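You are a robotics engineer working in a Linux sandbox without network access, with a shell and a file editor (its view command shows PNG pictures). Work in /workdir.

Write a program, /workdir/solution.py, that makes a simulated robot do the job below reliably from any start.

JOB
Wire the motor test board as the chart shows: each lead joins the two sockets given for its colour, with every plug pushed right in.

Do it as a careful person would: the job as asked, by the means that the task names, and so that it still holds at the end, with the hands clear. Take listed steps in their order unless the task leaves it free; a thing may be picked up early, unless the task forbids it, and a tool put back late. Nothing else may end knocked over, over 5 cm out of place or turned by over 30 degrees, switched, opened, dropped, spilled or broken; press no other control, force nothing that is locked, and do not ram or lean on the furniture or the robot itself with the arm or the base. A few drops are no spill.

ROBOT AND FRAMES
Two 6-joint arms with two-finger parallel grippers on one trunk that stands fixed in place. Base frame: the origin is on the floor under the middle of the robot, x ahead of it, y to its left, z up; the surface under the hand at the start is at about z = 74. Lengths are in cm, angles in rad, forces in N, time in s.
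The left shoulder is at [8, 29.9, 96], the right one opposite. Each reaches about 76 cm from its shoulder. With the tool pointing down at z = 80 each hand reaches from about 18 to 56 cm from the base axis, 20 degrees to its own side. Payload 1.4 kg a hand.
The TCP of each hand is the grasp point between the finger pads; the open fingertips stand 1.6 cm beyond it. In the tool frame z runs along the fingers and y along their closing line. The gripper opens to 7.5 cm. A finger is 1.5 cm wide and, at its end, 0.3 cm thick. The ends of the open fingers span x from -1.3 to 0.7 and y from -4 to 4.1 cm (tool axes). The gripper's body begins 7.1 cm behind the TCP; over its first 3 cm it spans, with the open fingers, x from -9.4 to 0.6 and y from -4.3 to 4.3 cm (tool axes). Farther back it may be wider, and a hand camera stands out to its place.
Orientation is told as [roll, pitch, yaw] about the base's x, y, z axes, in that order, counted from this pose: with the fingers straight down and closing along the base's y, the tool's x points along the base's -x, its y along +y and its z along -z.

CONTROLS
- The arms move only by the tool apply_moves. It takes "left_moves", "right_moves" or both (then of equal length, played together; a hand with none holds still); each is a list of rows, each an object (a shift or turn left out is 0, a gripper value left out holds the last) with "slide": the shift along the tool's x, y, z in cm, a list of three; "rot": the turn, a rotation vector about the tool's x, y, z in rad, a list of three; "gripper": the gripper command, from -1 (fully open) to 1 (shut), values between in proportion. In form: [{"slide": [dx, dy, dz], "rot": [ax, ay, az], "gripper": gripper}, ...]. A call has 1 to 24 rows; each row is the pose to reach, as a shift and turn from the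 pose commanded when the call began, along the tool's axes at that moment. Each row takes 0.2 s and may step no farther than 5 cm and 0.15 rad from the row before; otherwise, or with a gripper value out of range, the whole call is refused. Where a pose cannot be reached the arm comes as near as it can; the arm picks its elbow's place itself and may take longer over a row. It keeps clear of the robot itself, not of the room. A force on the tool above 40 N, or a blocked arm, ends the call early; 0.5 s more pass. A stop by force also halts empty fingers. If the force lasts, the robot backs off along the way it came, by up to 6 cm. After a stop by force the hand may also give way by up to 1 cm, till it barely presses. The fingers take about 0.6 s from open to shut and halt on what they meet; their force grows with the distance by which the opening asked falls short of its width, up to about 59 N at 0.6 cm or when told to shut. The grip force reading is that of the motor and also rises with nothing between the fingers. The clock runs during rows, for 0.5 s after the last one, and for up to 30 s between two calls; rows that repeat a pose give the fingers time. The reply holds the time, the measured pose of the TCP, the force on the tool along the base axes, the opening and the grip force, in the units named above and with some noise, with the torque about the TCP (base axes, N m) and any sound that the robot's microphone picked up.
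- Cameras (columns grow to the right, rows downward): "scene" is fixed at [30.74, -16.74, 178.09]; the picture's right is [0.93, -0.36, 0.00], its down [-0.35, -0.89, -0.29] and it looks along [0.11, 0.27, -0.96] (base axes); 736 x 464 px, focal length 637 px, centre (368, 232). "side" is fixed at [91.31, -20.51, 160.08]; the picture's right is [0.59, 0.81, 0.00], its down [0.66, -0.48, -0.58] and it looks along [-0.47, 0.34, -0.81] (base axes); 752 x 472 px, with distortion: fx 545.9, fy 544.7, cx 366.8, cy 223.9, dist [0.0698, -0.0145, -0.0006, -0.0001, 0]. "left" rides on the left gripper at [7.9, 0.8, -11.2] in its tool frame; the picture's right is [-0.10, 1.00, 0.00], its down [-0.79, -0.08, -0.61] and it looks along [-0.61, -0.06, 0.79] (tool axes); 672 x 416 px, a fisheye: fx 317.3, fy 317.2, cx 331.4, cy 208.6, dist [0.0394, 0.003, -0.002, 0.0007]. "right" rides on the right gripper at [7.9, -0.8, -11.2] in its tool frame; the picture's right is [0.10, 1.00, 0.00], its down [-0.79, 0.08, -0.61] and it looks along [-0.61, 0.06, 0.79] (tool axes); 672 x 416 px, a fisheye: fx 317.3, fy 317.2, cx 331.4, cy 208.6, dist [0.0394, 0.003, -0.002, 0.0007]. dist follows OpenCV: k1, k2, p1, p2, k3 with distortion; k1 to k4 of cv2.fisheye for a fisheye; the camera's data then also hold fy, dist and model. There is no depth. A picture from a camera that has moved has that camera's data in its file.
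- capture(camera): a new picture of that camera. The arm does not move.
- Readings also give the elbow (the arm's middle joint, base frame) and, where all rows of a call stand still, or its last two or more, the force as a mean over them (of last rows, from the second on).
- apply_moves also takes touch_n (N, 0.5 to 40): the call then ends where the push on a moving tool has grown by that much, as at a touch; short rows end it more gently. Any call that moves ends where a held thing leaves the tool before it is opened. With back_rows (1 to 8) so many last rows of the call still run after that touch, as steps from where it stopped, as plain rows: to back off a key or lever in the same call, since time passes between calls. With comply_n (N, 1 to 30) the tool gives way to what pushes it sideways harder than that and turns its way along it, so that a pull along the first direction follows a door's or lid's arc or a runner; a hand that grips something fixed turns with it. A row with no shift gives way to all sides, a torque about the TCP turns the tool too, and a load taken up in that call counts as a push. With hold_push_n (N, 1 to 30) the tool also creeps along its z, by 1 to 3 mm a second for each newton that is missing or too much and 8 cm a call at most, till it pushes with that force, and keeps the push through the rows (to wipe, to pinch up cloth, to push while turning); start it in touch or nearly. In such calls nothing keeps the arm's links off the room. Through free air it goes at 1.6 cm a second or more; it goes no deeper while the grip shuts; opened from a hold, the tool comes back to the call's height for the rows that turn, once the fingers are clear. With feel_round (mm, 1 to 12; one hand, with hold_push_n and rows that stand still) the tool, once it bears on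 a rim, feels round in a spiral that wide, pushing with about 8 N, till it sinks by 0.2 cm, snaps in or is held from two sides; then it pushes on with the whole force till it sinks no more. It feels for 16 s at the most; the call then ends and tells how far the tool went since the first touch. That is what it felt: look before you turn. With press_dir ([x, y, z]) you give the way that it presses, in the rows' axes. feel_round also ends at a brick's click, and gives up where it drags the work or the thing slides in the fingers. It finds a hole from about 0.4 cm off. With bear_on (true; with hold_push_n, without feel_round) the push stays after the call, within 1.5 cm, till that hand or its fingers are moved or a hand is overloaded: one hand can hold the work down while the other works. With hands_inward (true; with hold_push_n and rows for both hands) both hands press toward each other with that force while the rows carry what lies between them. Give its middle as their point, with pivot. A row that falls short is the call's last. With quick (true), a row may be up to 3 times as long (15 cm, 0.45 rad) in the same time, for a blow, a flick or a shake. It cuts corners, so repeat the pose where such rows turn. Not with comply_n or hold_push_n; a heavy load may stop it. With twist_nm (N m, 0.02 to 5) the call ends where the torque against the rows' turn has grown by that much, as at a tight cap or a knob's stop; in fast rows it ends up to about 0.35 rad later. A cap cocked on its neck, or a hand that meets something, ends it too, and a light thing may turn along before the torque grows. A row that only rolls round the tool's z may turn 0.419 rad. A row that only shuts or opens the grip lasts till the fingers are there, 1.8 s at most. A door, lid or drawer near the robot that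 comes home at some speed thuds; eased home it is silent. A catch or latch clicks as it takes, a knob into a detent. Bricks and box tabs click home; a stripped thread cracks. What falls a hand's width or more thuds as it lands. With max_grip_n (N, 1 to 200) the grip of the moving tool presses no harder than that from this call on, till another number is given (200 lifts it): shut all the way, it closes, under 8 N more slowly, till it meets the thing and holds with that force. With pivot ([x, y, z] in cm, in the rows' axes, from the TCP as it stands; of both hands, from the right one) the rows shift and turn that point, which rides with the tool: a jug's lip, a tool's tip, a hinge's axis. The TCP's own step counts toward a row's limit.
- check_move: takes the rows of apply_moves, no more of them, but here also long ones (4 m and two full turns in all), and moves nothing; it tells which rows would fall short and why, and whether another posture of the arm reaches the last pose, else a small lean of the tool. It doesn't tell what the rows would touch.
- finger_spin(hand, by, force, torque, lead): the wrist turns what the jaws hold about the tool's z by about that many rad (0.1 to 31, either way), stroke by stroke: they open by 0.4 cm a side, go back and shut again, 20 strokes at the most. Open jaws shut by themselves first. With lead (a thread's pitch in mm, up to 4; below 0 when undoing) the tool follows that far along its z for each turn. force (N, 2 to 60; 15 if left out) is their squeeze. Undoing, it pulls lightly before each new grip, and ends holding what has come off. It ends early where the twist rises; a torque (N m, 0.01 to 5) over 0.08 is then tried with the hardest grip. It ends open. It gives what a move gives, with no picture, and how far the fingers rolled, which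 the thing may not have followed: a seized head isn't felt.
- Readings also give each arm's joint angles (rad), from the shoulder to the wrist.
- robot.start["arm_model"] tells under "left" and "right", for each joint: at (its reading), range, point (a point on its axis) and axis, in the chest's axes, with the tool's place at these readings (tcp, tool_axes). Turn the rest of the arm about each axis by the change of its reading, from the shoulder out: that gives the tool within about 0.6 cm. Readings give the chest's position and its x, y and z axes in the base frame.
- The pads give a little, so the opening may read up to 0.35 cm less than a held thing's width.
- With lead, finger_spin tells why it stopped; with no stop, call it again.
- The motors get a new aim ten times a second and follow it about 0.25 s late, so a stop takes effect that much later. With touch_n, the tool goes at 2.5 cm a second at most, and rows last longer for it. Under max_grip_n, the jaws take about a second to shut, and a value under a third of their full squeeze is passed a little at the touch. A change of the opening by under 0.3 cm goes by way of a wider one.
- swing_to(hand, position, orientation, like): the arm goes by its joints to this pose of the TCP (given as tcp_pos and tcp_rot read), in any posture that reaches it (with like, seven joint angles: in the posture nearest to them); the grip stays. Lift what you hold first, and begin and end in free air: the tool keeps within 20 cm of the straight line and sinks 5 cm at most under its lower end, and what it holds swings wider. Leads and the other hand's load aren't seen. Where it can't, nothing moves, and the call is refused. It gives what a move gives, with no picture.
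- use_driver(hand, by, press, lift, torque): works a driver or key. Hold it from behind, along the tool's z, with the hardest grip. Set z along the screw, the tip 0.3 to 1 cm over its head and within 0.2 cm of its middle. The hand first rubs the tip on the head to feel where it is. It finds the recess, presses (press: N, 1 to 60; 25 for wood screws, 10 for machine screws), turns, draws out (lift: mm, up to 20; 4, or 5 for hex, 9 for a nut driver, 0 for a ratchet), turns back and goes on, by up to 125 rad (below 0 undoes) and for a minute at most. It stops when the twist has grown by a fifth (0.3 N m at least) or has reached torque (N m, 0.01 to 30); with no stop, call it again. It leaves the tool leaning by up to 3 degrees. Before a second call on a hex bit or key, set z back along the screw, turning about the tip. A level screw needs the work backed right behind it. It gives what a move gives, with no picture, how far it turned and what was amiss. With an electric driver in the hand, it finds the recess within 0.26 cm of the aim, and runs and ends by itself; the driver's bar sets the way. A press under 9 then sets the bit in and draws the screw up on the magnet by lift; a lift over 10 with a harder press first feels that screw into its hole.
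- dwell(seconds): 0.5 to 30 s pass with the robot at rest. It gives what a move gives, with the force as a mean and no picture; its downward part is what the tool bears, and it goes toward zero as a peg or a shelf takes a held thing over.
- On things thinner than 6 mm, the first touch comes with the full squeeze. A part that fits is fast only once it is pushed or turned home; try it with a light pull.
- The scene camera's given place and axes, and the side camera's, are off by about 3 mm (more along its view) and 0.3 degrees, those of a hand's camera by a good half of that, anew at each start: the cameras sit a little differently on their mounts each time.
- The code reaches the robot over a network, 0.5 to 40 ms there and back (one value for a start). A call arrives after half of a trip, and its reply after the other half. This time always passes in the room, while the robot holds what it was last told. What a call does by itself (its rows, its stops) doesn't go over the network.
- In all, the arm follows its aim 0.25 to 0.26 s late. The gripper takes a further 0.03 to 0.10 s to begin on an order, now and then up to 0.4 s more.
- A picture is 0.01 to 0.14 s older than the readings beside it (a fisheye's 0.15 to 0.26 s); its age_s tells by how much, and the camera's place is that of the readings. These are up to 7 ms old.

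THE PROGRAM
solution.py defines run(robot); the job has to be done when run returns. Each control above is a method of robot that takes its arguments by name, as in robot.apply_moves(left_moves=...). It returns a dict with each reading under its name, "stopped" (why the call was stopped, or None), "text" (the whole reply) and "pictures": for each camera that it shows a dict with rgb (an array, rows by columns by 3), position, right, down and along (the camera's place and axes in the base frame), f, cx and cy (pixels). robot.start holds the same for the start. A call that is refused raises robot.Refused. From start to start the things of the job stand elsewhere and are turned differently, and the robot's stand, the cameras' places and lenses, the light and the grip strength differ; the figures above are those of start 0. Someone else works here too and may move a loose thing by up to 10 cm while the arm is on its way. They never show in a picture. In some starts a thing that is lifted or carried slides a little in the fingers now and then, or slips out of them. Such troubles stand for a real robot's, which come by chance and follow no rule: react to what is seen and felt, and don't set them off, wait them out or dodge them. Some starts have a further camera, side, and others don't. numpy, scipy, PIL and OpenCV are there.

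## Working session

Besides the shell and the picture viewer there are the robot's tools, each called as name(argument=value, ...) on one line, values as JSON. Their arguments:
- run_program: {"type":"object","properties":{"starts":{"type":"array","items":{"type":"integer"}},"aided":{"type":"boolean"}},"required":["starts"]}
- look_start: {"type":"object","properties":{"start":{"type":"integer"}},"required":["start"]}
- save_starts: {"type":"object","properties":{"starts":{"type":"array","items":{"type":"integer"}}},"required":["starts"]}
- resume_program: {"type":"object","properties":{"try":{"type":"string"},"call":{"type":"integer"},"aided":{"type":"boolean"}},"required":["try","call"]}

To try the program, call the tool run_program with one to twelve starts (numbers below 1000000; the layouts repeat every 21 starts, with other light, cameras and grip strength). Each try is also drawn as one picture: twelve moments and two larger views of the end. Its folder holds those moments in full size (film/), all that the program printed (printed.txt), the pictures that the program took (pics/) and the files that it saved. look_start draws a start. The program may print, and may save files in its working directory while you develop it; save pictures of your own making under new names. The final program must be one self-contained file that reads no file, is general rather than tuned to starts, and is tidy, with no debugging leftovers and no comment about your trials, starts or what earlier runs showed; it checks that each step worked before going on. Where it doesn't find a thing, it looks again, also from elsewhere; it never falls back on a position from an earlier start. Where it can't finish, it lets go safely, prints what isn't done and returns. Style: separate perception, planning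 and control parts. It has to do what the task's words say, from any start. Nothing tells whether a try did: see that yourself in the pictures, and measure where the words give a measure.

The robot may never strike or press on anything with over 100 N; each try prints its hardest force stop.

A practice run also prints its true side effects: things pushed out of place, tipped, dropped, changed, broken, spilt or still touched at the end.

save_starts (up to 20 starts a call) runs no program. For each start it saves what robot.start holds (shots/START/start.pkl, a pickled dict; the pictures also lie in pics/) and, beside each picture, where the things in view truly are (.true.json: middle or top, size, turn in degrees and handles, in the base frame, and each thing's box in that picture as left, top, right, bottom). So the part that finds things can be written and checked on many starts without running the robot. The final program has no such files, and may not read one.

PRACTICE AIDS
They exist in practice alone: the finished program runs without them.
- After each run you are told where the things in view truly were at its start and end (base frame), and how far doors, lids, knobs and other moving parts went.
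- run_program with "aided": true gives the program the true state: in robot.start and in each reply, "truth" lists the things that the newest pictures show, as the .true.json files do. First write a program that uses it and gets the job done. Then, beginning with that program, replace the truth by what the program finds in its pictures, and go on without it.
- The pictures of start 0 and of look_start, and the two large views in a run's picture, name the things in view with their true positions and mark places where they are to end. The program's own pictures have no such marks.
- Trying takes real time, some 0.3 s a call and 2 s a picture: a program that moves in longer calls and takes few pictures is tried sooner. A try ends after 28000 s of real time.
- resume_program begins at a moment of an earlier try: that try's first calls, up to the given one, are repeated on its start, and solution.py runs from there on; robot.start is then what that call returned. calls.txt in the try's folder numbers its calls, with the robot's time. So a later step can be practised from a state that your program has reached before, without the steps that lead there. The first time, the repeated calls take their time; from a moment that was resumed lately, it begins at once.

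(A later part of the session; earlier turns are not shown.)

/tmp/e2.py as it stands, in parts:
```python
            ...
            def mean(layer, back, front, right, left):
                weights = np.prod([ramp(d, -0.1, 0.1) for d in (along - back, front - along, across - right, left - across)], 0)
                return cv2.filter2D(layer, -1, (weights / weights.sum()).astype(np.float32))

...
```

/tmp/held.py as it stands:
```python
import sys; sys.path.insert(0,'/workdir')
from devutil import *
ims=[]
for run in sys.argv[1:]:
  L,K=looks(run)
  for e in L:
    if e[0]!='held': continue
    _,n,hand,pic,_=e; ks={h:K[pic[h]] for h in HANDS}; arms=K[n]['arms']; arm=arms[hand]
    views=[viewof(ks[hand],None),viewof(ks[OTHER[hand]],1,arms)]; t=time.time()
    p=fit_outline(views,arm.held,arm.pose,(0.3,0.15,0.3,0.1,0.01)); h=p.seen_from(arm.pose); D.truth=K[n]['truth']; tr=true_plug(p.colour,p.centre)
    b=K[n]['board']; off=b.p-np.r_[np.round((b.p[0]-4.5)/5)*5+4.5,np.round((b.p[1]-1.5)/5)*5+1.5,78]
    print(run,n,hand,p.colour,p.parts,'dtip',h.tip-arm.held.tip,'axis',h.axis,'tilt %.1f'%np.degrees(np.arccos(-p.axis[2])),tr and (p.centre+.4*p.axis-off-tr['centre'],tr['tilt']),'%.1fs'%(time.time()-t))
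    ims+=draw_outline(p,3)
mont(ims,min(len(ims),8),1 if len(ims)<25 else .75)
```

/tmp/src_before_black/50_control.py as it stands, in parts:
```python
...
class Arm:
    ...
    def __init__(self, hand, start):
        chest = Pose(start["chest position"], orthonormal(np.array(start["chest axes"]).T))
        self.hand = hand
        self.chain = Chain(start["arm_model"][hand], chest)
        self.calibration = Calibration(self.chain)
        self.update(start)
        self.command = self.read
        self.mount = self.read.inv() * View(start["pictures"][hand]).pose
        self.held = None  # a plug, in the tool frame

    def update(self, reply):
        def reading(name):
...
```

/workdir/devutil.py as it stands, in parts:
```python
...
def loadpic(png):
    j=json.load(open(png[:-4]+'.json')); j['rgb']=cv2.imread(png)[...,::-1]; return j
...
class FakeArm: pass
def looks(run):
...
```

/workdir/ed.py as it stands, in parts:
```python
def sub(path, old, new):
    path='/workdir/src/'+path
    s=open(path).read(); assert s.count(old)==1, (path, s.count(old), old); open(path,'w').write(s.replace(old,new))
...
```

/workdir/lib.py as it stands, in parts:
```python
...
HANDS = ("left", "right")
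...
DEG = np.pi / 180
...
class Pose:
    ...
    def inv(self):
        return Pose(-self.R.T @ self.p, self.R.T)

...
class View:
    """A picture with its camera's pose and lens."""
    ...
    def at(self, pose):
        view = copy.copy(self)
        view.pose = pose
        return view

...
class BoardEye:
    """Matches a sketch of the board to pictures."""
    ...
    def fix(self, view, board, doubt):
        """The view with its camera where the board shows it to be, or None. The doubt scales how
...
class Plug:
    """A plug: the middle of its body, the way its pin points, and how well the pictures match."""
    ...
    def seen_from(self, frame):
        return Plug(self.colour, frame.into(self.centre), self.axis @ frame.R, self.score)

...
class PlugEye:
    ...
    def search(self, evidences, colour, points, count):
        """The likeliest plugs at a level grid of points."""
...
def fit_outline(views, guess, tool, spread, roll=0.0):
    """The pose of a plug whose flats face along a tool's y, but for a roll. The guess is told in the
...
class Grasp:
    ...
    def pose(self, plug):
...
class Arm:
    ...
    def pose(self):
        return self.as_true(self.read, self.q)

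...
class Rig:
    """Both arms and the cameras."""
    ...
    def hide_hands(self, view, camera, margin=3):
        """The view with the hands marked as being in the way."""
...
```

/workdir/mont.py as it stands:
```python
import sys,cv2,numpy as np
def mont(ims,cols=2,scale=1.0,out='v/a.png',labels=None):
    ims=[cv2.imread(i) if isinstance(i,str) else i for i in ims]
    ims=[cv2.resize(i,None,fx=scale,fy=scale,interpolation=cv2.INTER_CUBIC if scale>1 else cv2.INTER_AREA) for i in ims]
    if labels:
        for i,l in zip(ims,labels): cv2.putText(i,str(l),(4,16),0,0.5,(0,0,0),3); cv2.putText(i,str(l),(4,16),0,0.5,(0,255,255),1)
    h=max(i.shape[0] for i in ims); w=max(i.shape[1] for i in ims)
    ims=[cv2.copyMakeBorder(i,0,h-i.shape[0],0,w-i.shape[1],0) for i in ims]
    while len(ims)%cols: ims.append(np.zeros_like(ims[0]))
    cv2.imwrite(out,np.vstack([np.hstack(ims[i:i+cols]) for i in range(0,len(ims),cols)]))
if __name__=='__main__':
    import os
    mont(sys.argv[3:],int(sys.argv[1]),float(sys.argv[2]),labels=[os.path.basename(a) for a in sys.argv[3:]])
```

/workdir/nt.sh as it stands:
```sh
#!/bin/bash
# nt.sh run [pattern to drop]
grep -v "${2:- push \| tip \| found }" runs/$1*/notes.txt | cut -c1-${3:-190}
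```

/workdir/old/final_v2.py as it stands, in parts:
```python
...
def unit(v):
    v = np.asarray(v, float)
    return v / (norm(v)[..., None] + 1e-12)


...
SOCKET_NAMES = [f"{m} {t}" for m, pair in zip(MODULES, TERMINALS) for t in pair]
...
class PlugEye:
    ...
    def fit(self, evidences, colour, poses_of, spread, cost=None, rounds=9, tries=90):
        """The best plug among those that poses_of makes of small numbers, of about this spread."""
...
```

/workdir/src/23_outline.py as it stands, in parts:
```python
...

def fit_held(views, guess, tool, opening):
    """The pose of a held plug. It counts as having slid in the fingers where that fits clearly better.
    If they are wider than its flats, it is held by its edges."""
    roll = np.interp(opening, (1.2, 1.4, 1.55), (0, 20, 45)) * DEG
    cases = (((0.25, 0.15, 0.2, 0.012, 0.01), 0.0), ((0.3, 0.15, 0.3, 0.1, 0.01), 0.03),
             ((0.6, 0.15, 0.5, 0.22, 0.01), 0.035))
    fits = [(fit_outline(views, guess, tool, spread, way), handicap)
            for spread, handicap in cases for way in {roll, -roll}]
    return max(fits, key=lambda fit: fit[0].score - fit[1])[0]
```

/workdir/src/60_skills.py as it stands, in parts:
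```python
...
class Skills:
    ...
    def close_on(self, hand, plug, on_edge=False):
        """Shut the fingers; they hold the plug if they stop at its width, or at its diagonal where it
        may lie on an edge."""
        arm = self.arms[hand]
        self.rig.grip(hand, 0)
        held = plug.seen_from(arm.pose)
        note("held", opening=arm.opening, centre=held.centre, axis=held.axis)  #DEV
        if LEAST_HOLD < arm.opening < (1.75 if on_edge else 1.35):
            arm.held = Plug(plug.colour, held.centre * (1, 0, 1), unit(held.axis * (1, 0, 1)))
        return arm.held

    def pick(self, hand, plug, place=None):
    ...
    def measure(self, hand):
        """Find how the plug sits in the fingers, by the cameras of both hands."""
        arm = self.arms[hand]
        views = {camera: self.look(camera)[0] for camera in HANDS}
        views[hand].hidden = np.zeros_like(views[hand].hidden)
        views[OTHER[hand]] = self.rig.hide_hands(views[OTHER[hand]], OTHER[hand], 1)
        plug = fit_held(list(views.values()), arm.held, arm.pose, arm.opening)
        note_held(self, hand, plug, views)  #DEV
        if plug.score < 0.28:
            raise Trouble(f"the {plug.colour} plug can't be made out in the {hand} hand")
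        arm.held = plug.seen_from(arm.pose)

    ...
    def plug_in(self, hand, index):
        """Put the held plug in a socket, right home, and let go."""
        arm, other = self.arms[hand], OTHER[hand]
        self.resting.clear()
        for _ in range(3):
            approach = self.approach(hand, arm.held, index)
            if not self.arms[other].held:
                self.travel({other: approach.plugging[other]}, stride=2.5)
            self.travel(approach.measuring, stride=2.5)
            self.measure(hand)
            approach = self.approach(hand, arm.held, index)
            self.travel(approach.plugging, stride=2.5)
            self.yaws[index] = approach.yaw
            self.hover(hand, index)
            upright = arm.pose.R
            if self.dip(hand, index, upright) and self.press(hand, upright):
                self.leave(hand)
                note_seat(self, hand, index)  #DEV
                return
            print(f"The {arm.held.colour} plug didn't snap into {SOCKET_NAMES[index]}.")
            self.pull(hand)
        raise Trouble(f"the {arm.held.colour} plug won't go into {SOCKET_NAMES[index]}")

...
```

run_program(starts=[2130,2151,2172,2193], aided=true)

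```text
start 2130: the program ran to its end; ended at 518 s after 362 calls; force stops 0; side effects: none; picture: runs/034_start2130/film.png
truly, at the start (base frame, cm): blue test lead middle [31.0, -11.0, 74.3]; blue plug middle [31.7, 8.0, 74.6], turned -160.0 degrees; blue plug middle [29.9, -30.0, 74.6], turned -173.0 degrees; red test lead middle [26.3, -0.9, 74.3]; red plug middle [22.9, 17.8, 74.6], turned -47.0 degrees; red plug middle [28.3, -19.8, 74.6], turned -139.0 degrees; black test lead middle [37.1, -9.0, 74.3]; black plug middle [33.0, 9.5, 74.6], turned -72.0 degrees; black plug middle [39.2, -27.9, 74.6], turned -94.0 degrees; yellow test lead middle [35.7, 6.6, 74.4]; yellow plug middle [34.1, 25.5, 74.6], turned -64.0 degrees; yellow plug middle [35.8, -12.4, 74.6], turned 80.0 degrees; green test lead middle [43.2, 0.2, 74.3]; green plug middle [43.1, 19.2, 74.6], turned -62.0 degrees; green plug middle [43.1, -18.8, 74.6], turned -92.0 degrees; toggle switch middle [55.5, 1.5, 79.3], turned to -18.0 degrees (shut -18.0, open 18.0)
truly, at the end (base frame, cm): blue test lead middle [50.4, -13.0, 89.1]; blue plug middle [49.5, -6.0, 79.1], turned 180.0 degrees; blue plug middle [49.5, -19.8, 79.1], turned 0.0 degrees; red test lead middle [51.0, 17.6, 89.2]; red plug middle [49.5, 22.8, 79.1], turned -180.0 degrees; red plug middle [49.5, 13.2, 79.1], turned 1.0 degrees; black test lead middle [50.2, -1.1, 88.4]; black plug middle [49.5, 9.0, 79.1], turned -178.0 degrees; black plug middle [49.5, -10.2, 79.1], turned 0.0 degrees; yellow test lead middle [51.4, 10.8, 88.7]; yellow plug middle [49.5, 18.6, 79.1], turned 180.0 degrees; yellow plug middle [49.5, 3.6, 79.1], turned 1.0 degrees; green test lead middle [50.5, -8.7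, 88.9]; green plug middle [49.5, -0.6, 79.1], turned -179.0 degrees; green plug middle [49.5, -15.6, 79.1], turned 0.0 degrees; toggle switch middle [55.5, 1.5, 79.3], turned to -18.0 degrees (shut -18.0, open 18.0)
truly, parts that move: toggle switch turns from -18 (shut) to 18 (open) degrees: -18 at the start, -18 to -18 on the way, -18 at the end; brown mailer left inner wall turns from 90 (shut) to 0 (open) degrees: 0 at the start, 0 to 0 on the way, 0 at the end
Chart: red joins FUSE IN and BATTERY +
Chart: yellow joins FUSE OUT and SWITCH IN
Chart: green joins SWITCH OUT and METER +
Chart: blue joins MOTOR + and METER -
Chart: black joins BATTERY - and MOTOR -
All five leads are wired.

start 2151: the program ran to its end; ended at 525 s after 366 calls; force stops 0; side effects: none; picture: runs/034_start2151/film.png
truly, at the start (base frame, cm): blue test lead middle [31.1, -11.0, 74.3]; blue plug middle [31.7, 8.0, 74.6], turned -160.0 degrees; blue plug middle [29.9, -30.0, 74.6], turned -173.0 degrees; red test lead middle [26.3, -0.9, 74.3]; red plug middle [22.9, 17.8, 74.6], turned -47.0 degrees; red plug middle [28.3, -19.8, 74.6], turned -139.0 degrees; black test lead middle [37.1, -9.0, 74.3]; black plug middle [33.0, 9.5, 74.6], turned -72.0 degrees; black plug middle [39.2, -27.9, 74.6], turned -94.0 degrees; yellow test lead middle [35.7, 6.6, 74.4]; yellow plug middle [34.1, 25.6, 74.6], turned -64.0 degrees; yellow plug middle [35.9, -12.3, 74.6], turned 80.0 degrees; green test lead middle [43.2, 0.2, 74.3]; green plug middle [43.0, 19.2, 74.6], turned -62.0 degrees; green plug middle [43.1, -18.8, 74.6], turned -92.0 degrees; toggle switch middle [55.5, 1.5, 79.3], turned to -18.0 degrees (shut -18.0, open 18.0)
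truly, at the end (base frame, cm): blue test lead middle [50.2, -13.0, 89.1]; blue plug middle [49.5, -6.0, 79.1], turned 179.0 degrees; blue plug middle [49.5, -19.8, 79.1], turned 0.0 degrees; red test lead middle [50.8, 17.7, 89.3]; red plug middle [49.5, 22.8, 79.1], turned 179.0 degrees; red plug middle [49.5, 13.2, 79.1], turned 0.0 degrees; black test lead middle [50.1, -1.2, 88.4]; black plug middle [49.5, 9.0, 79.1], turned -175.0 degrees; black plug middle [49.5, -10.2, 79.1], turned 0.0 degrees; yellow test lead middle [51.2, 11.0, 88.8]; yellow plug middle [49.5, 18.6, 79.1], turned 180.0 degrees; yellow plug middle [49.5, 3.6, 79.1], turned 1.0 degrees; green test lead middle [50.4, -8.5, 88.9]; green plug middle [49.5, -0.6, 79.1], turned 180.0 degrees; green plug middle [49.5, -15.6, 79.1], turned 0.0 degrees; toggle switch middle [55.5, 1.5, 79.3], turned to -18.0 degrees (shut -18.0, open 18.0)
truly, parts that move: toggle switch turns from -18 (shut) to 18 (open) degrees: -18 at the start, -18 to -18 on the way, -18 at the end; brown mailer left inner wall turns from 90 (shut) to 0 (open) degrees: 0 at the start, 0 to 0 on the way, 0 at the end
Chart: red joins FUSE IN and BATTERY +
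Chart: yellow joins FUSE OUT and SWITCH IN
Chart: green joins SWITCH OUT and METER +
Chart: blue joins MOTOR + and METER -
Chart: black joins BATTERY - and MOTOR -
All five leads are wired.

start 2172: the program ran to its end; ended at 535 s after 377 calls; force stops 0; side effects: none; picture: runs/034_start2172/film.png
truly, at the start (base frame, cm): blue test lead middle [31.0, -11.0, 74.3]; blue plug middle [31.7, 8.0, 74.6], turned -160.0 degrees; blue plug middle [29.9, -30.0, 74.6], turned -173.0 degrees; red test lead middle [26.3, -0.9, 74.3]; red plug middle [22.9, 17.8, 74.6], turned -47.0 degrees; red plug middle [28.3, -19.8, 74.6], turned -139.0 degrees; black test lead middle [37.1, -9.0, 74.3]; black plug middle [33.0, 9.5, 74.6], turned -72.0 degrees; black plug middle [39.2, -27.9, 74.6], turned -94.0 degrees; yellow test lead middle [35.7, 6.6, 74.4]; yellow plug middle [34.1, 25.5, 74.6], turned -64.0 degrees; yellow plug middle [35.8, -12.4, 74.6], turned 80.0 degrees; green test lead middle [43.2, 0.2, 74.3]; green plug middle [43.1, 19.2, 74.6], turned -62.0 degrees; green plug middle [43.1, -18.8, 74.6], turned -92.0 degrees; toggle switch middle [55.5, 1.5, 79.3], turned to -18.0 degrees (shut -18.0, open 18.0)
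truly, at the end (base frame, cm): blue test lead middle [51.4, -12.9, 88.9]; blue plug middle [49.5, -6.0, 79.1], turned 176.0 degrees; blue plug middle [49.5, -19.8, 79.1], turned 0.0 degrees; red test lead middle [50.8, 17.7, 89.3]; red plug middle [49.5, 22.8, 79.1], turned 179.0 degrees; red plug middle [49.5, 13.2, 79.1], turned 0.0 degrees; black test lead middle [50.6, -0.7, 88.4]; black plug middle [49.5, 9.0, 79.1], turned -180.0 degrees; black plug middle [49.5, -10.2, 79.1], turned -1.0 degrees; yellow test lead middle [51.1, 10.9, 88.8]; yellow plug middle [49.5, 18.6, 79.1], turned 179.0 degrees; yellow plug middle [49.5, 3.6, 79.1], turned 1.0 degrees; green test lead middle [51.4, -8.8, 88.6]; green plug middle [49.5, -0.6, 79.1], turned 180.0 degrees; green plug middle [49.5, -15.6, 79.1], turned 0.0 degrees; toggle switch middle [55.5, 1.5, 79.3], turned to -18.0 degrees (shut -18.0, open 18.0)
truly, parts that move: toggle switch turns from -18 (shut) to 18 (open) degrees: -18 at the start, -18 to -18 on the way, -18 at the end; brown mailer left inner wall turns from 90 (shut) to 0 (open) degrees: 0 at the start, 0 to 0 on the way, 0 at the end
Chart: red joins FUSE IN and BATTERY +
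Chart: yellow joins FUSE OUT and SWITCH IN
Chart: green joins SWITCH OUT and METER +
Chart: blue joins MOTOR + and METER -
Chart: black joins BATTERY - and MOTOR -
All five leads are wired.

start 2193: the program ran to its end; ended at 527 s after 362 calls; force stops 0; side effects: none; picture: runs/034_start2193/film.png
truly, at the start (base frame, cm): blue test lead middle [31.0, -11.0, 74.3]; blue plug middle [31.7, 8.0, 74.6], turned -160.0 degrees; blue plug middle [29.9, -30.0, 74.6], turned -173.0 degrees; red test lead middle [26.3, -0.9, 74.3]; red plug middle [22.9, 17.8, 74.6], turned -47.0 degrees; red plug middle [28.3, -19.8, 74.6], turned -139.0 degrees; black test lead middle [37.1, -9.0, 74.3]; black plug middle [33.0, 9.5, 74.6], turned -72.0 degrees; black plug middle [39.2, -27.9, 74.6], turned -94.0 degrees; yellow test lead middle [35.7, 6.6, 74.4]; yellow plug middle [34.1, 25.5, 74.6], turned -64.0 degrees; yellow plug middle [35.8, -12.4, 74.6], turned 80.0 degrees; green test lead middle [43.2, 0.2, 74.3]; green plug middle [43.1, 19.2, 74.6], turned -62.0 degrees; green plug middle [43.1, -18.8, 74.6], turned -92.0 degrees; toggle switch middle [55.5, 1.5, 79.3], turned to -18.0 degrees (shut -18.0, open 18.0)
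truly, at the end (base frame, cm): blue test lead middle [50.2, -13.1, 89.1]; blue plug middle [49.5, -6.0, 79.1], turned 180.0 degrees; blue plug middle [49.5, -19.8, 79.1], turned -1.0 degrees; red test lead middle [50.7, 17.7, 89.3]; red plug middle [49.5, 22.8, 79.1], turned 180.0 degrees; red plug middle [49.5, 13.2, 79.1], turned 0.0 degrees; black test lead middle [50.1, -1.2, 88.4]; black plug middle [49.5, 9.0, 79.1], turned 179.0 degrees; black plug middle [49.5, -10.2, 79.1], turned 0.0 degrees; yellow test lead middle [51.1, 10.9, 88.8]; yellow plug middle [49.5, 18.6, 79.1], turned 179.0 degrees; yellow plug middle [49.5, 3.6, 79.1], turned 0.0 degrees; green test lead middle [50.4, -8.4, 88.9]; green plug middle [49.5, -0.6, 79.1], turned 179.0 degrees; green plug middle [49.5, -15.6, 79.1], turned 0.0 degrees; toggle switch middle [55.5, 1.5, 79.3], turned to -18.0 degrees (shut -18.0, open 18.0)
truly, parts that move: toggle switch turns from -18 (shut) to 18 (open) degrees: -18 at the start, -18 to -18 on the way, -18 at the end; brown mailer left inner wall turns from 90 (shut) to 0 (open) degrees: 0 at the start, 0 to 0 on the way, 0 at the end
Chart: red joins FUSE IN and BATTERY +
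Chart: yellow joins FUSE OUT and SWITCH IN
Chart: green joins SWITCH OUT and METER +
Chart: blue joins MOTOR + and METER -
Chart: black joins BATTERY - and MOTOR -
All five leads are wired.
```

```bash
cd /workdir; sed -n 150,203p runs/033_start2130/calls.txt | awk '{printf "%s:%s%s ", $1,$2,($4=="capture"?"c":"")}'; echo; for r in 034_start2130 034_start2151 034_start2172 034_start2193; do ./nt.sh $r " look \| close \| found \| push \| tip " 200 | grep -A8 "next picks={'left': 'black'" | grep "grasp\|held\|inhand"; echo; done
cat > solution.py <<'E'
def run(robot):
    s = robot.start
    print({k: s[k] for k in ("time", "left_tcp_pos", "left_tcp_rot", "left_force", "left_wrist_torque", "left_opening") if k in s})
    for camera in ("left", "right"):
        r = robot.capture(camera=camera)
        print([(t["centre"], t.get("tilt")) for t in r.get("truth", []) if t["name"] == "black plug"])
    print([t["corners"] for t in r.get("truth", []) if t["name"] == "black test lead"])
E
```

```text
150:224.0 151:224.0c 152:226.6 153:227.7 154:228.6 155:229.7 156:230.8 157:235.0 158:235.0c 159:238.9 160:238.9c 161:240.8 162:241.9 163:243.0 164:244.1 165:248.5 166:248.5c 167:248.9c 168:251.9 169:253.5 170:253.5c 171:254.8 172:254.8c 173:256.1 174:257.4 175:258.6 176:259.5 177:260.4 178:261.3 179:262.6 180:263.9 181:265.3 182:266.2 183:267.1 184:268.4 185:269.5 186:270.6 187:272.0 188:273.3 189:274.4 190:275.5 191:280.8 192:282.4 193:284.1 194:286.6 195:287.9 196:289.2 197:290.3 198:291.9 199:293.4 200:294.5 201:296.5 202:296.5c 203:296.9c 
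[161 t234 r479] grasp grasp=[ 30 -30  16] error=[ 0.01  0.24  0.46  0.02  0.   -0.02]
[162 t235 r483] held opening=1.12 centre=[-0.83  0.32  1.74] axis=[ 0.65 -0.48  0.59]
[167 t244 r496] grasp grasp=[30  0  0] error=[-0.04 -0.1  -0.02 -0.   -0.    0.  ]
[168 t245 r497] held opening=1.08 centre=[ 0.07 -0.1   1.22] axis=[0.86 0.01 0.5 ]
[172 t250 r513] inhand left s=0.49 parts=[0.47 0.51] dtip=[ 0.88 -0.03 -0.02] tip=[ 2.34 -0.03  3.79] pitch=31.49 tilt=10.81 truth=(array([ 0.09, -0.12, -0.01]), 11)
[198 t288 r601] inhand right s=0.54 parts=[0.64 0.45] dtip=[-0.05  0.08  0.01] tip=[2.69 0.08 2.79] pitch=30.29 tilt=0.42 truth=(array([ 0.02, -0.09,  0.01]), 1)

[158 t234 r461] grasp grasp=[ 30 -30  16] error=[ 0.01  0.03  0.09 -0.01 -0.   -0.01]
[159 t235 r463] held opening=1.05 centre=[-0.51  0.    1.82] axis=[ 0.67 -0.48  0.56]
[166 t246 r489] grasp grasp=[30  0  0] error=[-0.06  0.08  0.01 -0.   -0.    0.01]
[167 t248 r490] held opening=1.11 centre=[ 0.11 -0.04  1.35] axis=[0.87 0.   0.5 ]
[171 t253 r505] inhand left s=0.55 parts=[0.5 0.6] dtip=[ 0.69 -0.19 -0.1 ] tip=[ 2.56 -0.19  3.71] pitch=31.14 tilt=8.89 truth=(array([-0.28, -0.61, -0.01]), 10)
[197 t290 r591] inhand right s=0.62 parts=[0.73 0.52] dtip=[ 0.01 -0.07 -0.07] tip=[ 2.81 -0.07  2.84] pitch=30.05 tilt=0.28 truth=(array([-0.48, -0.63,  0.06]), 1)

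[237 t340 r676] grasp grasp=[30  0  0] error=[ 0.03 -0.09  0.12  0.    0.   -0.  ]
[238 t341 r677] held opening=1.07 centre=[0.07 0.03 1.46] axis=[ 0.87 -0.01  0.5 ]
[247 t355 r698] grasp grasp=[30  0  0] error=[ 0.11 -0.08  0.2  -0.01 -0.    0.01]
[248 t356 r699] held opening=1.12 centre=[-0.13 -0.05  1.46] axis=[0.86 0.01 0.51]
[252 t361 r715] inhand left s=0.58 parts=[0.51 0.66] dtip=[-0.05 -0.03 -0.04] tip=[ 2.7  -0.03  2.97] pitch=30.03 tilt=0.21 truth=(array([-0.57,  0.01, -0.  ]), 2)
[280 t401 r797] inhand right s=0.57 parts=[0.7  0.47] dtip=[-0.07 -0.   -0.19] tip=[ 2.46 -0.    2.86] pitch=30.79 tilt=0.65 truth=(array([-0.67,  0.03,  0.08]), 2)

[156 t232 r474] grasp grasp=[ 30 -30  16] error=[-0.    0.2   0.3   0.03  0.01 -0.01]
[157 t233 r477] held opening=1.09 centre=[-0.79  0.23  1.81] axis=[ 0.65 -0.48  0.59]
[164 t246 r500] grasp grasp=[30  0  0] error=[-0.04  0.01  0.12 -0.   -0.01  0.01]
[165 t247 r501] held opening=1.09 centre=[ 0.03 -0.09  1.43] axis=[0.86 0.01 0.5 ]
[169 t252 r518] inhand left s=0.51 parts=[0.49 0.53] dtip=[ 0.86 -0.02 -0.15] tip=[ 2.36 -0.02  3.74] pitch=31.2 tilt=11.81 truth=(array([ 0.29,  0.3 , -0.01]), 12)
[196 t292 r610] inhand right s=0.55 parts=[0.7  0.43] dtip=[ 0.04  0.08 -0.06] tip=[2.75 0.08 2.94] pitch=30.24 tilt=0.48 truth=(array([ 0.2 ,  0.32, -0.01]), 1)
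```

resume_program(try="033_start2130", call=171, aided=true)

```text
start 2130: the program ran to its end; ended at 255 s after 2 calls; force stops 0; side effects: rig black lead a is still touched; rig black lead b is still touched; rig black lead is still touched; picture: runs/035_start2130/film.png
truly, at the start (base frame, cm): blue test lead middle [31.0, -11.0, 74.3]; blue plug middle [31.7, 8.0, 74.6], turned -160.0 degrees; blue plug middle [29.9, -30.0, 74.6], turned -173.0 degrees; red test lead middle [26.3, -0.9, 74.3]; red plug middle [22.9, 17.8, 74.6], turned -47.0 degrees; red plug middle [28.3, -19.8, 74.6], turned -139.0 degrees; black test lead middle [37.1, -9.0, 74.3]; black plug middle [33.0, 9.5, 74.6], turned -72.0 degrees; black plug middle [39.2, -27.9, 74.6], turned -94.0 degrees; yellow test lead middle [35.7, 6.6, 74.4]; yellow plug middle [34.1, 25.5, 74.6], turned -64.0 degrees; yellow plug middle [35.8, -12.4, 74.6], turned 80.0 degrees; green test lead middle [43.2, 0.2, 74.3]; green plug middle [43.1, 19.2, 74.6], turned -62.0 degrees; green plug middle [43.1, -18.8, 74.6], turned -92.0 degrees; toggle switch middle [55.5, 1.5, 79.3], turned to -18.0 degrees (shut -18.0, open 18.0)
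truly, at the end (base frame, cm): blue test lead middle [30.8, -10.8, 74.3]; blue plug middle [30.9, 8.2, 74.6], turned -78.0 degrees; blue plug middle [29.9, -29.8, 74.6], turned -121.0 degrees; red test lead middle [26.3, -0.9, 74.3]; red plug middle [22.9, 17.8, 74.6], turned -47.0 degrees; red plug middle [28.3, -19.8, 74.6], turned -139.0 degrees; black test lead middle [44.0, 2.2, 94.0]; black plug middle [49.4, 9.0, 81.5], turned -178.0 degrees; black plug middle [37.1, -9.2, 92.1], turned 108.0 degrees; yellow test lead middle [51.3, 10.8, 88.8]; yellow plug middle [49.5, 18.6, 79.1], turned 179.0 degrees; yellow plug middle [49.5, 3.6, 79.1], turned 1.0 degrees; green test lead middle [50.5, -8.4, 88.9]; green plug middle [49.5, -0.6, 79.1], turned 180.0 degrees; green plug middle [49.5, -15.6, 79.1], turned 0.0 degrees; toggle switch middle [55.5, 1.5, 79.3], turned to -18.0 degrees (shut -18.0, open 18.0)
truly, parts that move: toggle switch turns from -18 (shut) to 18 (open) degrees: -18 at the start, -18 to -18 on the way, -18 at the end; brown mailer left inner wall turns from 90 (shut) to 0 (open) degrees: 0 at the start, 0 to 0 on the way, 0 at the end
{'time': 254.8, 'left_tcp_pos': [48.04, 8.84, 83.27], 'left_tcp_rot': [0.002, -0.826, 0.01], 'left_force': [0.1, 0.1, 1.1], 'left_wrist_torque': [0.02, -0.01, 0.03], 'left_opening': 1.08}
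[([49.4, 9.0, 81.5], 9), ([37.1, -9.2, 92.1], 29)]
[([49.4, 9.0, 81.5], 9), ([37.1, -9.2, 92.1], 29)]
[[[36.5, -7.0, 95.9], [36.7, -8.0, 94.3], [50.6, 7.7, 88.9], [49.8, 9.1, 84.0]]]
```

resume_program(try="033_start2130", call=186, aided=true)

```text
start 2130: the program ran to its end; ended at 271 s after 2 calls; force stops 0; side effects: rig black lead a is still touched; rig black lead b is still touched; rig black lead is still touched; picture: runs/036_start2130/film.png
truly, at the start (base frame, cm): blue test lead middle [31.0, -11.0, 74.3]; blue plug middle [31.7, 8.0, 74.6], turned -160.0 degrees; blue plug middle [29.9, -30.0, 74.6], turned -173.0 degrees; red test lead middle [26.3, -0.9, 74.3]; red plug middle [22.9, 17.8, 74.6], turned -47.0 degrees; red plug middle [28.3, -19.8, 74.6], turned -139.0 degrees; black test lead middle [37.1, -9.0, 74.3]; black plug middle [33.0, 9.5, 74.6], turned -72.0 degrees; black plug middle [39.2, -27.9, 74.6], turned -94.0 degrees; yellow test lead middle [35.7, 6.6, 74.4]; yellow plug middle [34.1, 25.5, 74.6], turned -64.0 degrees; yellow plug middle [35.8, -12.4, 74.6], turned 80.0 degrees; green test lead middle [43.2, 0.2, 74.3]; green plug middle [43.1, 19.2, 74.6], turned -62.0 degrees; green plug middle [43.1, -18.8, 74.6], turned -92.0 degrees; toggle switch middle [55.5, 1.5, 79.3], turned to -18.0 degrees (shut -18.0, open 18.0)
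truly, at the end (base frame, cm): blue test lead middle [30.8, -10.8, 74.3]; blue plug middle [30.9, 8.2, 74.6], turned -78.0 degrees; blue plug middle [29.9, -29.8, 74.6], turned -121.0 degrees; red test lead middle [26.3, -0.9, 74.3]; red plug middle [22.9, 17.8, 74.6], turned -47.0 degrees; red plug middle [28.3, -19.8, 74.6], turned -139.0 degrees; black test lead middle [44.4, 2.2, 93.0]; black plug middle [49.9, 9.0, 80.3], turned -178.0 degrees; black plug middle [37.1, -9.2, 92.2], turned 108.0 degrees; yellow test lead middle [51.3, 10.8, 88.8]; yellow plug middle [49.5, 18.6, 79.1], turned 179.0 degrees; yellow plug middle [49.5, 3.6, 79.1], turned 1.0 degrees; green test lead middle [50.5, -8.4, 88.9]; green plug middle [49.5, -0.6, 79.1], turned 180.0 degrees; green plug middle [49.5, -15.6, 79.1], turned 0.0 degrees; toggle switch middle [55.5, 1.5, 79.3], turned to -18.0 degrees (shut -18.0, open 18.0)
truly, parts that move: toggle switch turns from -18 (shut) to 18 (open) degrees: -18 at the start, -18 to -18 on the way, -18 at the end
{'time': 270.6, 'left_tcp_pos': [48.51, 8.8, 81.9], 'left_tcp_rot': [0.01, -0.829, 0.005], 'left_force': [-0.4, 0.0, 4.5], 'left_wrist_torque': [0.03, -0.04, 0.01], 'left_opening': 1.08}
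[([49.9, 9.0, 80.3], 9), ([37.1, -9.2, 92.2], 29)]
[([49.9, 9.0, 80.3], 9), ([37.1, -9.2, 92.2], 29)]
[[[36.6, -7.0, 95.9], [36.7, -8.1, 94.4], [51.1, 7.7, 87.7], [50.3, 9.0, 82.7]]]
```

```bash
cd /workdir; cp old/final_v2.py solution.py; md5sum solution.py
```

```text
d338e85a4fc1b15d1ece847c75cbffa0  solution.py
```

```bash
cd /workdir; cat > /tmp/g.py <<'E'
import re,glob,os,numpy as np,collections
np.set_printoptions(precision=2,suppress=True,linewidth=200)
rows=[]
num=lambda s:np.array([float(x) for x in s.split()])
for f in sorted(glob.glob('/workdir/runs/0[23]*/notes.txt')):
    run=f.split('/')[-2]
    if int(run[:3])<22: continue
    q=[];g=None
    for l in open(f):
        if '] next ' in l or 'TROUBLE' in l: q=[]
        m=re.search(r'grasp grasp=\[(.*?)\](\w*)',l)
        if m: g=(tuple(num(m[1]).astype(int).tolist()),m[2])
        m=re.search(r'\] held opening=(\S+) centre=\[(.*?)\] axis=\[(.*?)\]',l)
        if m and .85<float(m[1])<1.35: q.append((g,num(m[2]),num(m[3])))
        m=re.search(r'inhand (\w+) s=(\S+).*dtip=\[(.*?)\] tip=\[(.*?)\] pitch=(\S+)',l)
        if m and len(q)==2 and q[m[1]=='right']:
            i=int(m[1]=='right'); g_,c,a=q[i]; q[i]=None
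            rows.append((g_,c,a,num(m[3]),num(m[4]),float(m[5]),run))
by=collections.defaultdict(list)
for r in rows: by[r[0]].append(r)
for g,rs in sorted(by.items(),key=lambda kv:(abs(kv[0][0][2]),abs(kv[0][0][1]))):
    pp=np.array([np.degrees(np.arctan2(r[2][2],r[2][0])) for r in rs]); pm=np.array([r[5] for r in rs])
    dc=np.array([r[4]-3.1*np.array([np.cos(np.radians(r[5])),0,np.sin(np.radians(r[5]))])-r[1]*(1,0,1) for r in rs])
    print(g,len(rs),'pitch predicted %.1f measured %.1f +-%.1f'%(pp.mean(),pm.mean(),pm.std()),'dcentre',dc.mean(0),'+-',dc.std(0))
E
python3 /tmp/g.py
```

```text
((30, 0, 0), '') 366 pitch predicted 30.3 measured 30.2 +-1.0 dcentre [-0.   -0.03  0.03] +- [0.12 0.11 0.13]
((30, 0, 0), 'N') 2 pitch predicted 29.9 measured 30.3 +-0.2 dcentre [-0.12 -0.03  0.08] +- [0.05 0.03 0.  ]
((30, -10, 0), '') 24 pitch predicted 30.4 measured 30.5 +-0.6 dcentre [ 0.02 -0.06  0.05] +- [0.09 0.17 0.08]
((30, -10, 0), 'N') 10 pitch predicted 30.5 measured 30.6 +-0.6 dcentre [ 0.09 -0.04  0.11] +- [0.1  0.12 0.1 ]
((30, 10, 0), 'N') 6 pitch predicted 30.3 measured 30.0 +-0.7 dcentre [-0.07  0.02 -0.05] +- [0.04 0.06 0.06]
((30, 10, 0), '') 12 pitch predicted 30.3 measured 30.2 +-1.0 dcentre [-0.01 -0.05 -0.05] +- [0.08 0.09 0.12]
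((30, 20, 0), '') 2 pitch predicted 30.1 measured 29.7 +-0.2 dcentre [-0.11 -0.15  0.35] +- [0.03 0.03 0.04]
((30, -20, 0), '') 1 pitch predicted 30.1 measured 22.9 +-0.0 dcentre [ 0.02 -0.1   0.08] +- [0. 0. 0.]
((30, 0, -8), '') 6 pitch predicted 30.5 measured 30.3 +-1.1 dcentre [-0.05 -0.03 -0.06] +- [0.12 0.14 0.12]
((26, 0, 8), 'N') 1 pitch predicted 26.8 measured 26.3 +-0.0 dcentre [-0.01  0.07  0.1 ] +- [0. 0. 0.]
((30, 0, 8), '') 11 pitch predicted 30.4 measured 30.4 +-0.4 dcentre [ 0.11  0.03 -0.02] +- [0.07 0.06 0.08]
((30, 0, 8), 'N') 2 pitch predicted 30.3 measured 30.2 +-0.3 dcentre [ 0.02 -0.09 -0.07] +- [0.02 0.03 0.07]
((26, 10, 8), '') 2 pitch predicted 25.3 measured 25.6 +-0.5 dcentre [ 0.11 -0.08 -0.07] +- [0.01 0.02 0.06]
((30, 10, 8), '') 6 pitch predicted 28.8 measured 28.5 +-0.7 dcentre [ 0.05  0.   -0.01] +- [0.06 0.05 0.07]
((30, 10, 8), 'N') 2 pitch predicted 28.5 measured 28.6 +-0.2 dcentre [-0.15 -0.11 -0.19] +- [0.03 0.   0.06]
((26, -10, -8), '') 4 pitch predicted 25.1 measured 25.8 +-0.6 dcentre [ 0.13 -0.04  0.05] +- [0.04 0.03 0.09]
((30, -10, -8), '') 1 pitch predicted 30.8 measured 30.7 +-0.0 dcentre [ 0.15 -0.06  0.31] +- [0. 0. 0.]
((30, -20, -8), '') 1 pitch predicted 27.4 measured 31.6 +-0.0 dcentre [0.14 0.04 0.13] +- [0. 0. 0.]
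((30, -10, -16), '') 1 pitch predicted 27.3 measured 27.4 +-0.0 dcentre [ 0.13 -0.11  0.15] +- [0. 0. 0.]
((30, 10, -16), '') 1 pitch predicted 32.6 measured 32.2 +-0.0 dcentre [ 0.66 -0.08  0.16] +- [0. 0. 0.]
((30, -30, 16), 'H') 1 pitch predicted 39.5 measured 31.2 +-0.0 dcentre [0.48 0.03 0.1 ] +- [0. 0. 0.]
((30, -30, 16), '') 3 pitch predicted 41.4 measured 31.3 +-0.2 dcentre [ 0.48 -0.08  0.35] +- [0.05 0.08 0.06]
((26, 20, -24), '') 1 pitch predicted 35.2 measured 35.4 +-0.0 dcentre [ 0.15 -0.22  0.17] +- [0. 0. 0.]
```

```bash
cd /workdir; cat held.py | head -50; cat > /tmp/h.py <<'E'
import sys; sys.path.insert(0,'/workdir')
from devutil import *
L,K=looks('034_start2130'); mount={}
for k in K.values():
    if k['fixed']: mount[k['hand']]=k['arms'][k['hand']].pose.inv()*k['pose']; board=k['board']
eye=BoardEye(); d='/workdir/runs/033_start2130/pics/'
for fl,fr in (('195_left','196_right'),('235_left','236_right'),('274_left','275_right')):
    V={};A={}
    for h,f in zip(HANDS,(fl,fr)):
        v=View(loadpic(d+f+'.png')); a=FakeArm(); a.pose=v.pose*mount[h].inv(); a.opening=1.08; A[h]=a; V[h]=v
    r=FakeArm(); r.arms=A
    for h in HANDS:
        v=Rig.hide_hands(r,V[h],h)
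        for doubt in (3.0,5.0,1.2):
            fx=eye.fix(v,board,doubt)
            if fx: v=v.at(fx.pose)
        V[h]=v
    for h in HANDS: A[h].pose=V[h].pose*mount[h].inv()
    V['left'].hidden=np.zeros_like(V['left'].hidden); V['right']=Rig.hide_hands(r,V['right'],'right',1)
    for pitch,c in ((42,(-.8,0,1.78)),(30,(-.8,0,1.78))):
        g=Plug('black',np.array(c,float),np.array([np.cos(pitch*DEG),0,np.sin(pitch*DEG)]))
        out=[]
        for sp in ((0.25, 0.15, 0.2, 0.012, 0.01),(0.3, 0.15, 0.3, 0.1, 0.01),(0.6, 0.15, 0.5, 0.22, 0.01)):
            p=fit_outline(list(V.values()),g,A['left'].pose,sp).seen_from(A['left'].pose)
            out.append('s%.3f p%.1f c%s'%(p.score,np.degrees(np.arctan2(p.axis[2],p.axis[0])),p.centre.round(2)))
        print(fl,pitch,out)
E
python3 /tmp/h.py
```

```text
"held.py run:call ... -> refit and draw"
import sys; from devutil import *
def views_of(L,K,n):
    e=[e for e in L if e[0]=='held' and e[1]==n][0]; hand=e[2]; ks={h:K[e[3][h]] for h in HANDS}; arms=ks['right']['arms']
    V={h:viewof(ks[h],None) if h==hand else viewof(ks[h],1,arms) for h in HANDS}
    return hand,arms[hand],V,ks,Plug(arms[hand].held.colour,*e[4])
if __name__=='__main__':
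    rows=[]
    for a in sys.argv[1:]:
        run,n=a.split(':'); L,K=looks(run); hand,arm,V,ks,old=views_of(L,K,int(n)); ims=[]
        for spread in ((0.3, 0.15, 0.3, 0.1, 0.01), (0.6, 0.15, 0.5, 0.22, 0.01)):
            p=fit_outline(list(V.values()),arm.held,arm.pose,spread); print(a,p.parts,p.seen_from(arm.pose).tip-arm.held.tip); ims+=draw_outline(p,3,55,65)
        rows.append(np.hstack(ims))
    cv2.imwrite('/workdir/v/a.png',np.vstack(rows))
195_left 42 ['s0.453 p42.1 c[-0.44 -0.03  2.28]', 's0.487 p33.5 c[-0.42 -0.03  2.4 ]', 's0.487 p33.2 c[-0.42 -0.03  2.4 ]']
195_left 30 ['s0.456 p30.2 c[-0.38 -0.02  2.42]', 's0.482 p33.1 c[-0.38 -0.02  2.4 ]', 's0.483 p33.4 c[-0.38 -0.02  2.4 ]']
235_left 42 ['s0.489 p42.2 c[-0.42 -0.02  2.3 ]', 's0.512 p33.7 c[-0.44 -0.04  2.39]', 's0.511 p33.4 c[-0.43 -0.03  2.4 ]']
235_left 30 ['s0.485 p30.4 c[-0.39 -0.01  2.42]', 's0.512 p33.1 c[-0.38 -0.01  2.4 ]', 's0.512 p33.3 c[-0.38 -0.02  2.41]']
274_left 42 ['s0.490 p42.3 c[-0.42 -0.03  2.29]', 's0.509 p34.3 c[-0.44 -0.03  2.38]', 's0.508 p33.8 c[-0.45 -0.04  2.39]']
274_left 30 ['s0.471 p30.6 c[-0.4  -0.03  2.41]', 's0.506 p33.6 c[-0.39 -0.02  2.38]', 's0.508 p34.1 c[-0.39 -0.02  2.38]']
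```

```bash
cd /workdir; python3 - <<'E'
from ed import *
sub('23_outline.py','''def fit_held(views, guess, tool, opening):
    """The pose of a held plug. It counts as having slid in the fingers where that fits clearly better.
    If they are wider than its flats, it is held by its edges."""''','''def fit_held(views, guess, tool, opening, trusted):
    """The pose of a held plug. A guess that is trusted is given up only for a pose that fits clearly
    better. If the fingers are wider than its flats, the plug is held by its edges."""''')
sub('23_outline.py','fit[0].score - fit[1])[0]','fit[0].score - trusted * fit[1])[0]')
sub('50_control.py','''        self.held = None  # a plug, in the tool frame
''','''        self.held = None  # a plug, in the tool frame
        self.hold_trusted = False  # whether its pitch in the fingers is thought to be known
''')
sub('60_skills.py','''        may lie on an edge."""''','''        may lie on an edge. Fingers that are both swung and heeled may pitch it as they shut."""''')
sub('60_skills.py','''unit(held.axis * (1, 0, 1)))
''','''unit(held.axis * (1, 0, 1)))
            arm.hold_trusted = abs(held.axis[1] * arm.pose.R[2, 1]) < 0.04
''')
sub('60_skills.py','arm.held, arm.pose, arm.opening)','arm.held, arm.pose, arm.opening, arm.hold_trusted)')
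sub('60_skills.py','''didn't snap into {SOCKET_NAMES[index]}.")
''','''didn't snap into {SOCKET_NAMES[index]}.")
            arm.hold_trusted = False
''')
E
python3 build.py lib; sed -e 's/^    for pitch,c in .*/    for pitch,c in ((42,(-.8,0,1.78)),):/' -e "s/^        print(fl,pitch,out)/        print(fl,[(t,round(float(np.degrees(np.arctan2(*fit_held(list(V.values()),g,A['left'].pose,1.08,t).seen_from(A['left'].pose).axis[[2,0]]))),1)) for t in (True,np.False_)])/" /tmp/h.py > /tmp/h2.py; python3 /tmp/h2.py
python3 build.py final && python3 unused.py && cp solution.py old/final_v3.py && python3 -c "import solution" && md5sum solution.py; diff old/final_v2.py solution.py; python3 -c "print([n%21 for n in (4209,4221,4243,4265,4287,4309,4331,4353,4378,4400,4419,4439)])"; ls runs | sed 's/.*start//' | sort -un | awk '$1>2338' | tr '\n' ' '
```

```text
2292 lines
195_left [(True, 33.5), (np.False_, 33.2)]
235_left [(True, 42.2), (np.False_, 33.7)]
274_left [(True, 42.3), (np.False_, 34.3)]
2161 lines
undefined set()
long []
[]
9d21d25a3040387c3f63d602eb0f3cbb  solution.py
767,769c767,769
< def fit_held(views, guess, tool, opening):
<     """The pose of a held plug. It counts as having slid in the fingers where that fits clearly better.
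<     If they are wider than its flats, it is held by its edges."""
---
> def fit_held(views, guess, tool, opening, trusted):
>     """The pose of a held plug. A guess that is trusted is given up only for a pose that fits clearly
>     better. If the fingers are wider than its flats, the plug is held by its edges."""
775c775
<     return max(fits, key=lambda fit: fit[0].score - fit[1])[0]
---
>     return max(fits, key=lambda fit: fit[0].score - trusted * fit[1])[0]
1530a1531
>         self.hold_trusted = False  # whether its pitch in the fingers is thought to be known
1808c1809
<         may lie on an edge."""
---
>         may lie on an edge. Fingers that are both swung and heeled may pitch it as they shut."""
1813a1815
>             arm.hold_trusted = abs(held.axis[1] * arm.pose.R[2, 1]) < 0.04
1859c1861
<         plug = fit_held(list(views.values()), arm.held, arm.pose, arm.opening)
---
>         plug = fit_held(list(views.values()), arm.held, arm.pose, arm.opening, arm.hold_trusted)
1962a1965
>             arm.hold_trusted = False
[9, 0, 1, 2, 3, 4, 5, 6, 10, 11, 9, 8]
```

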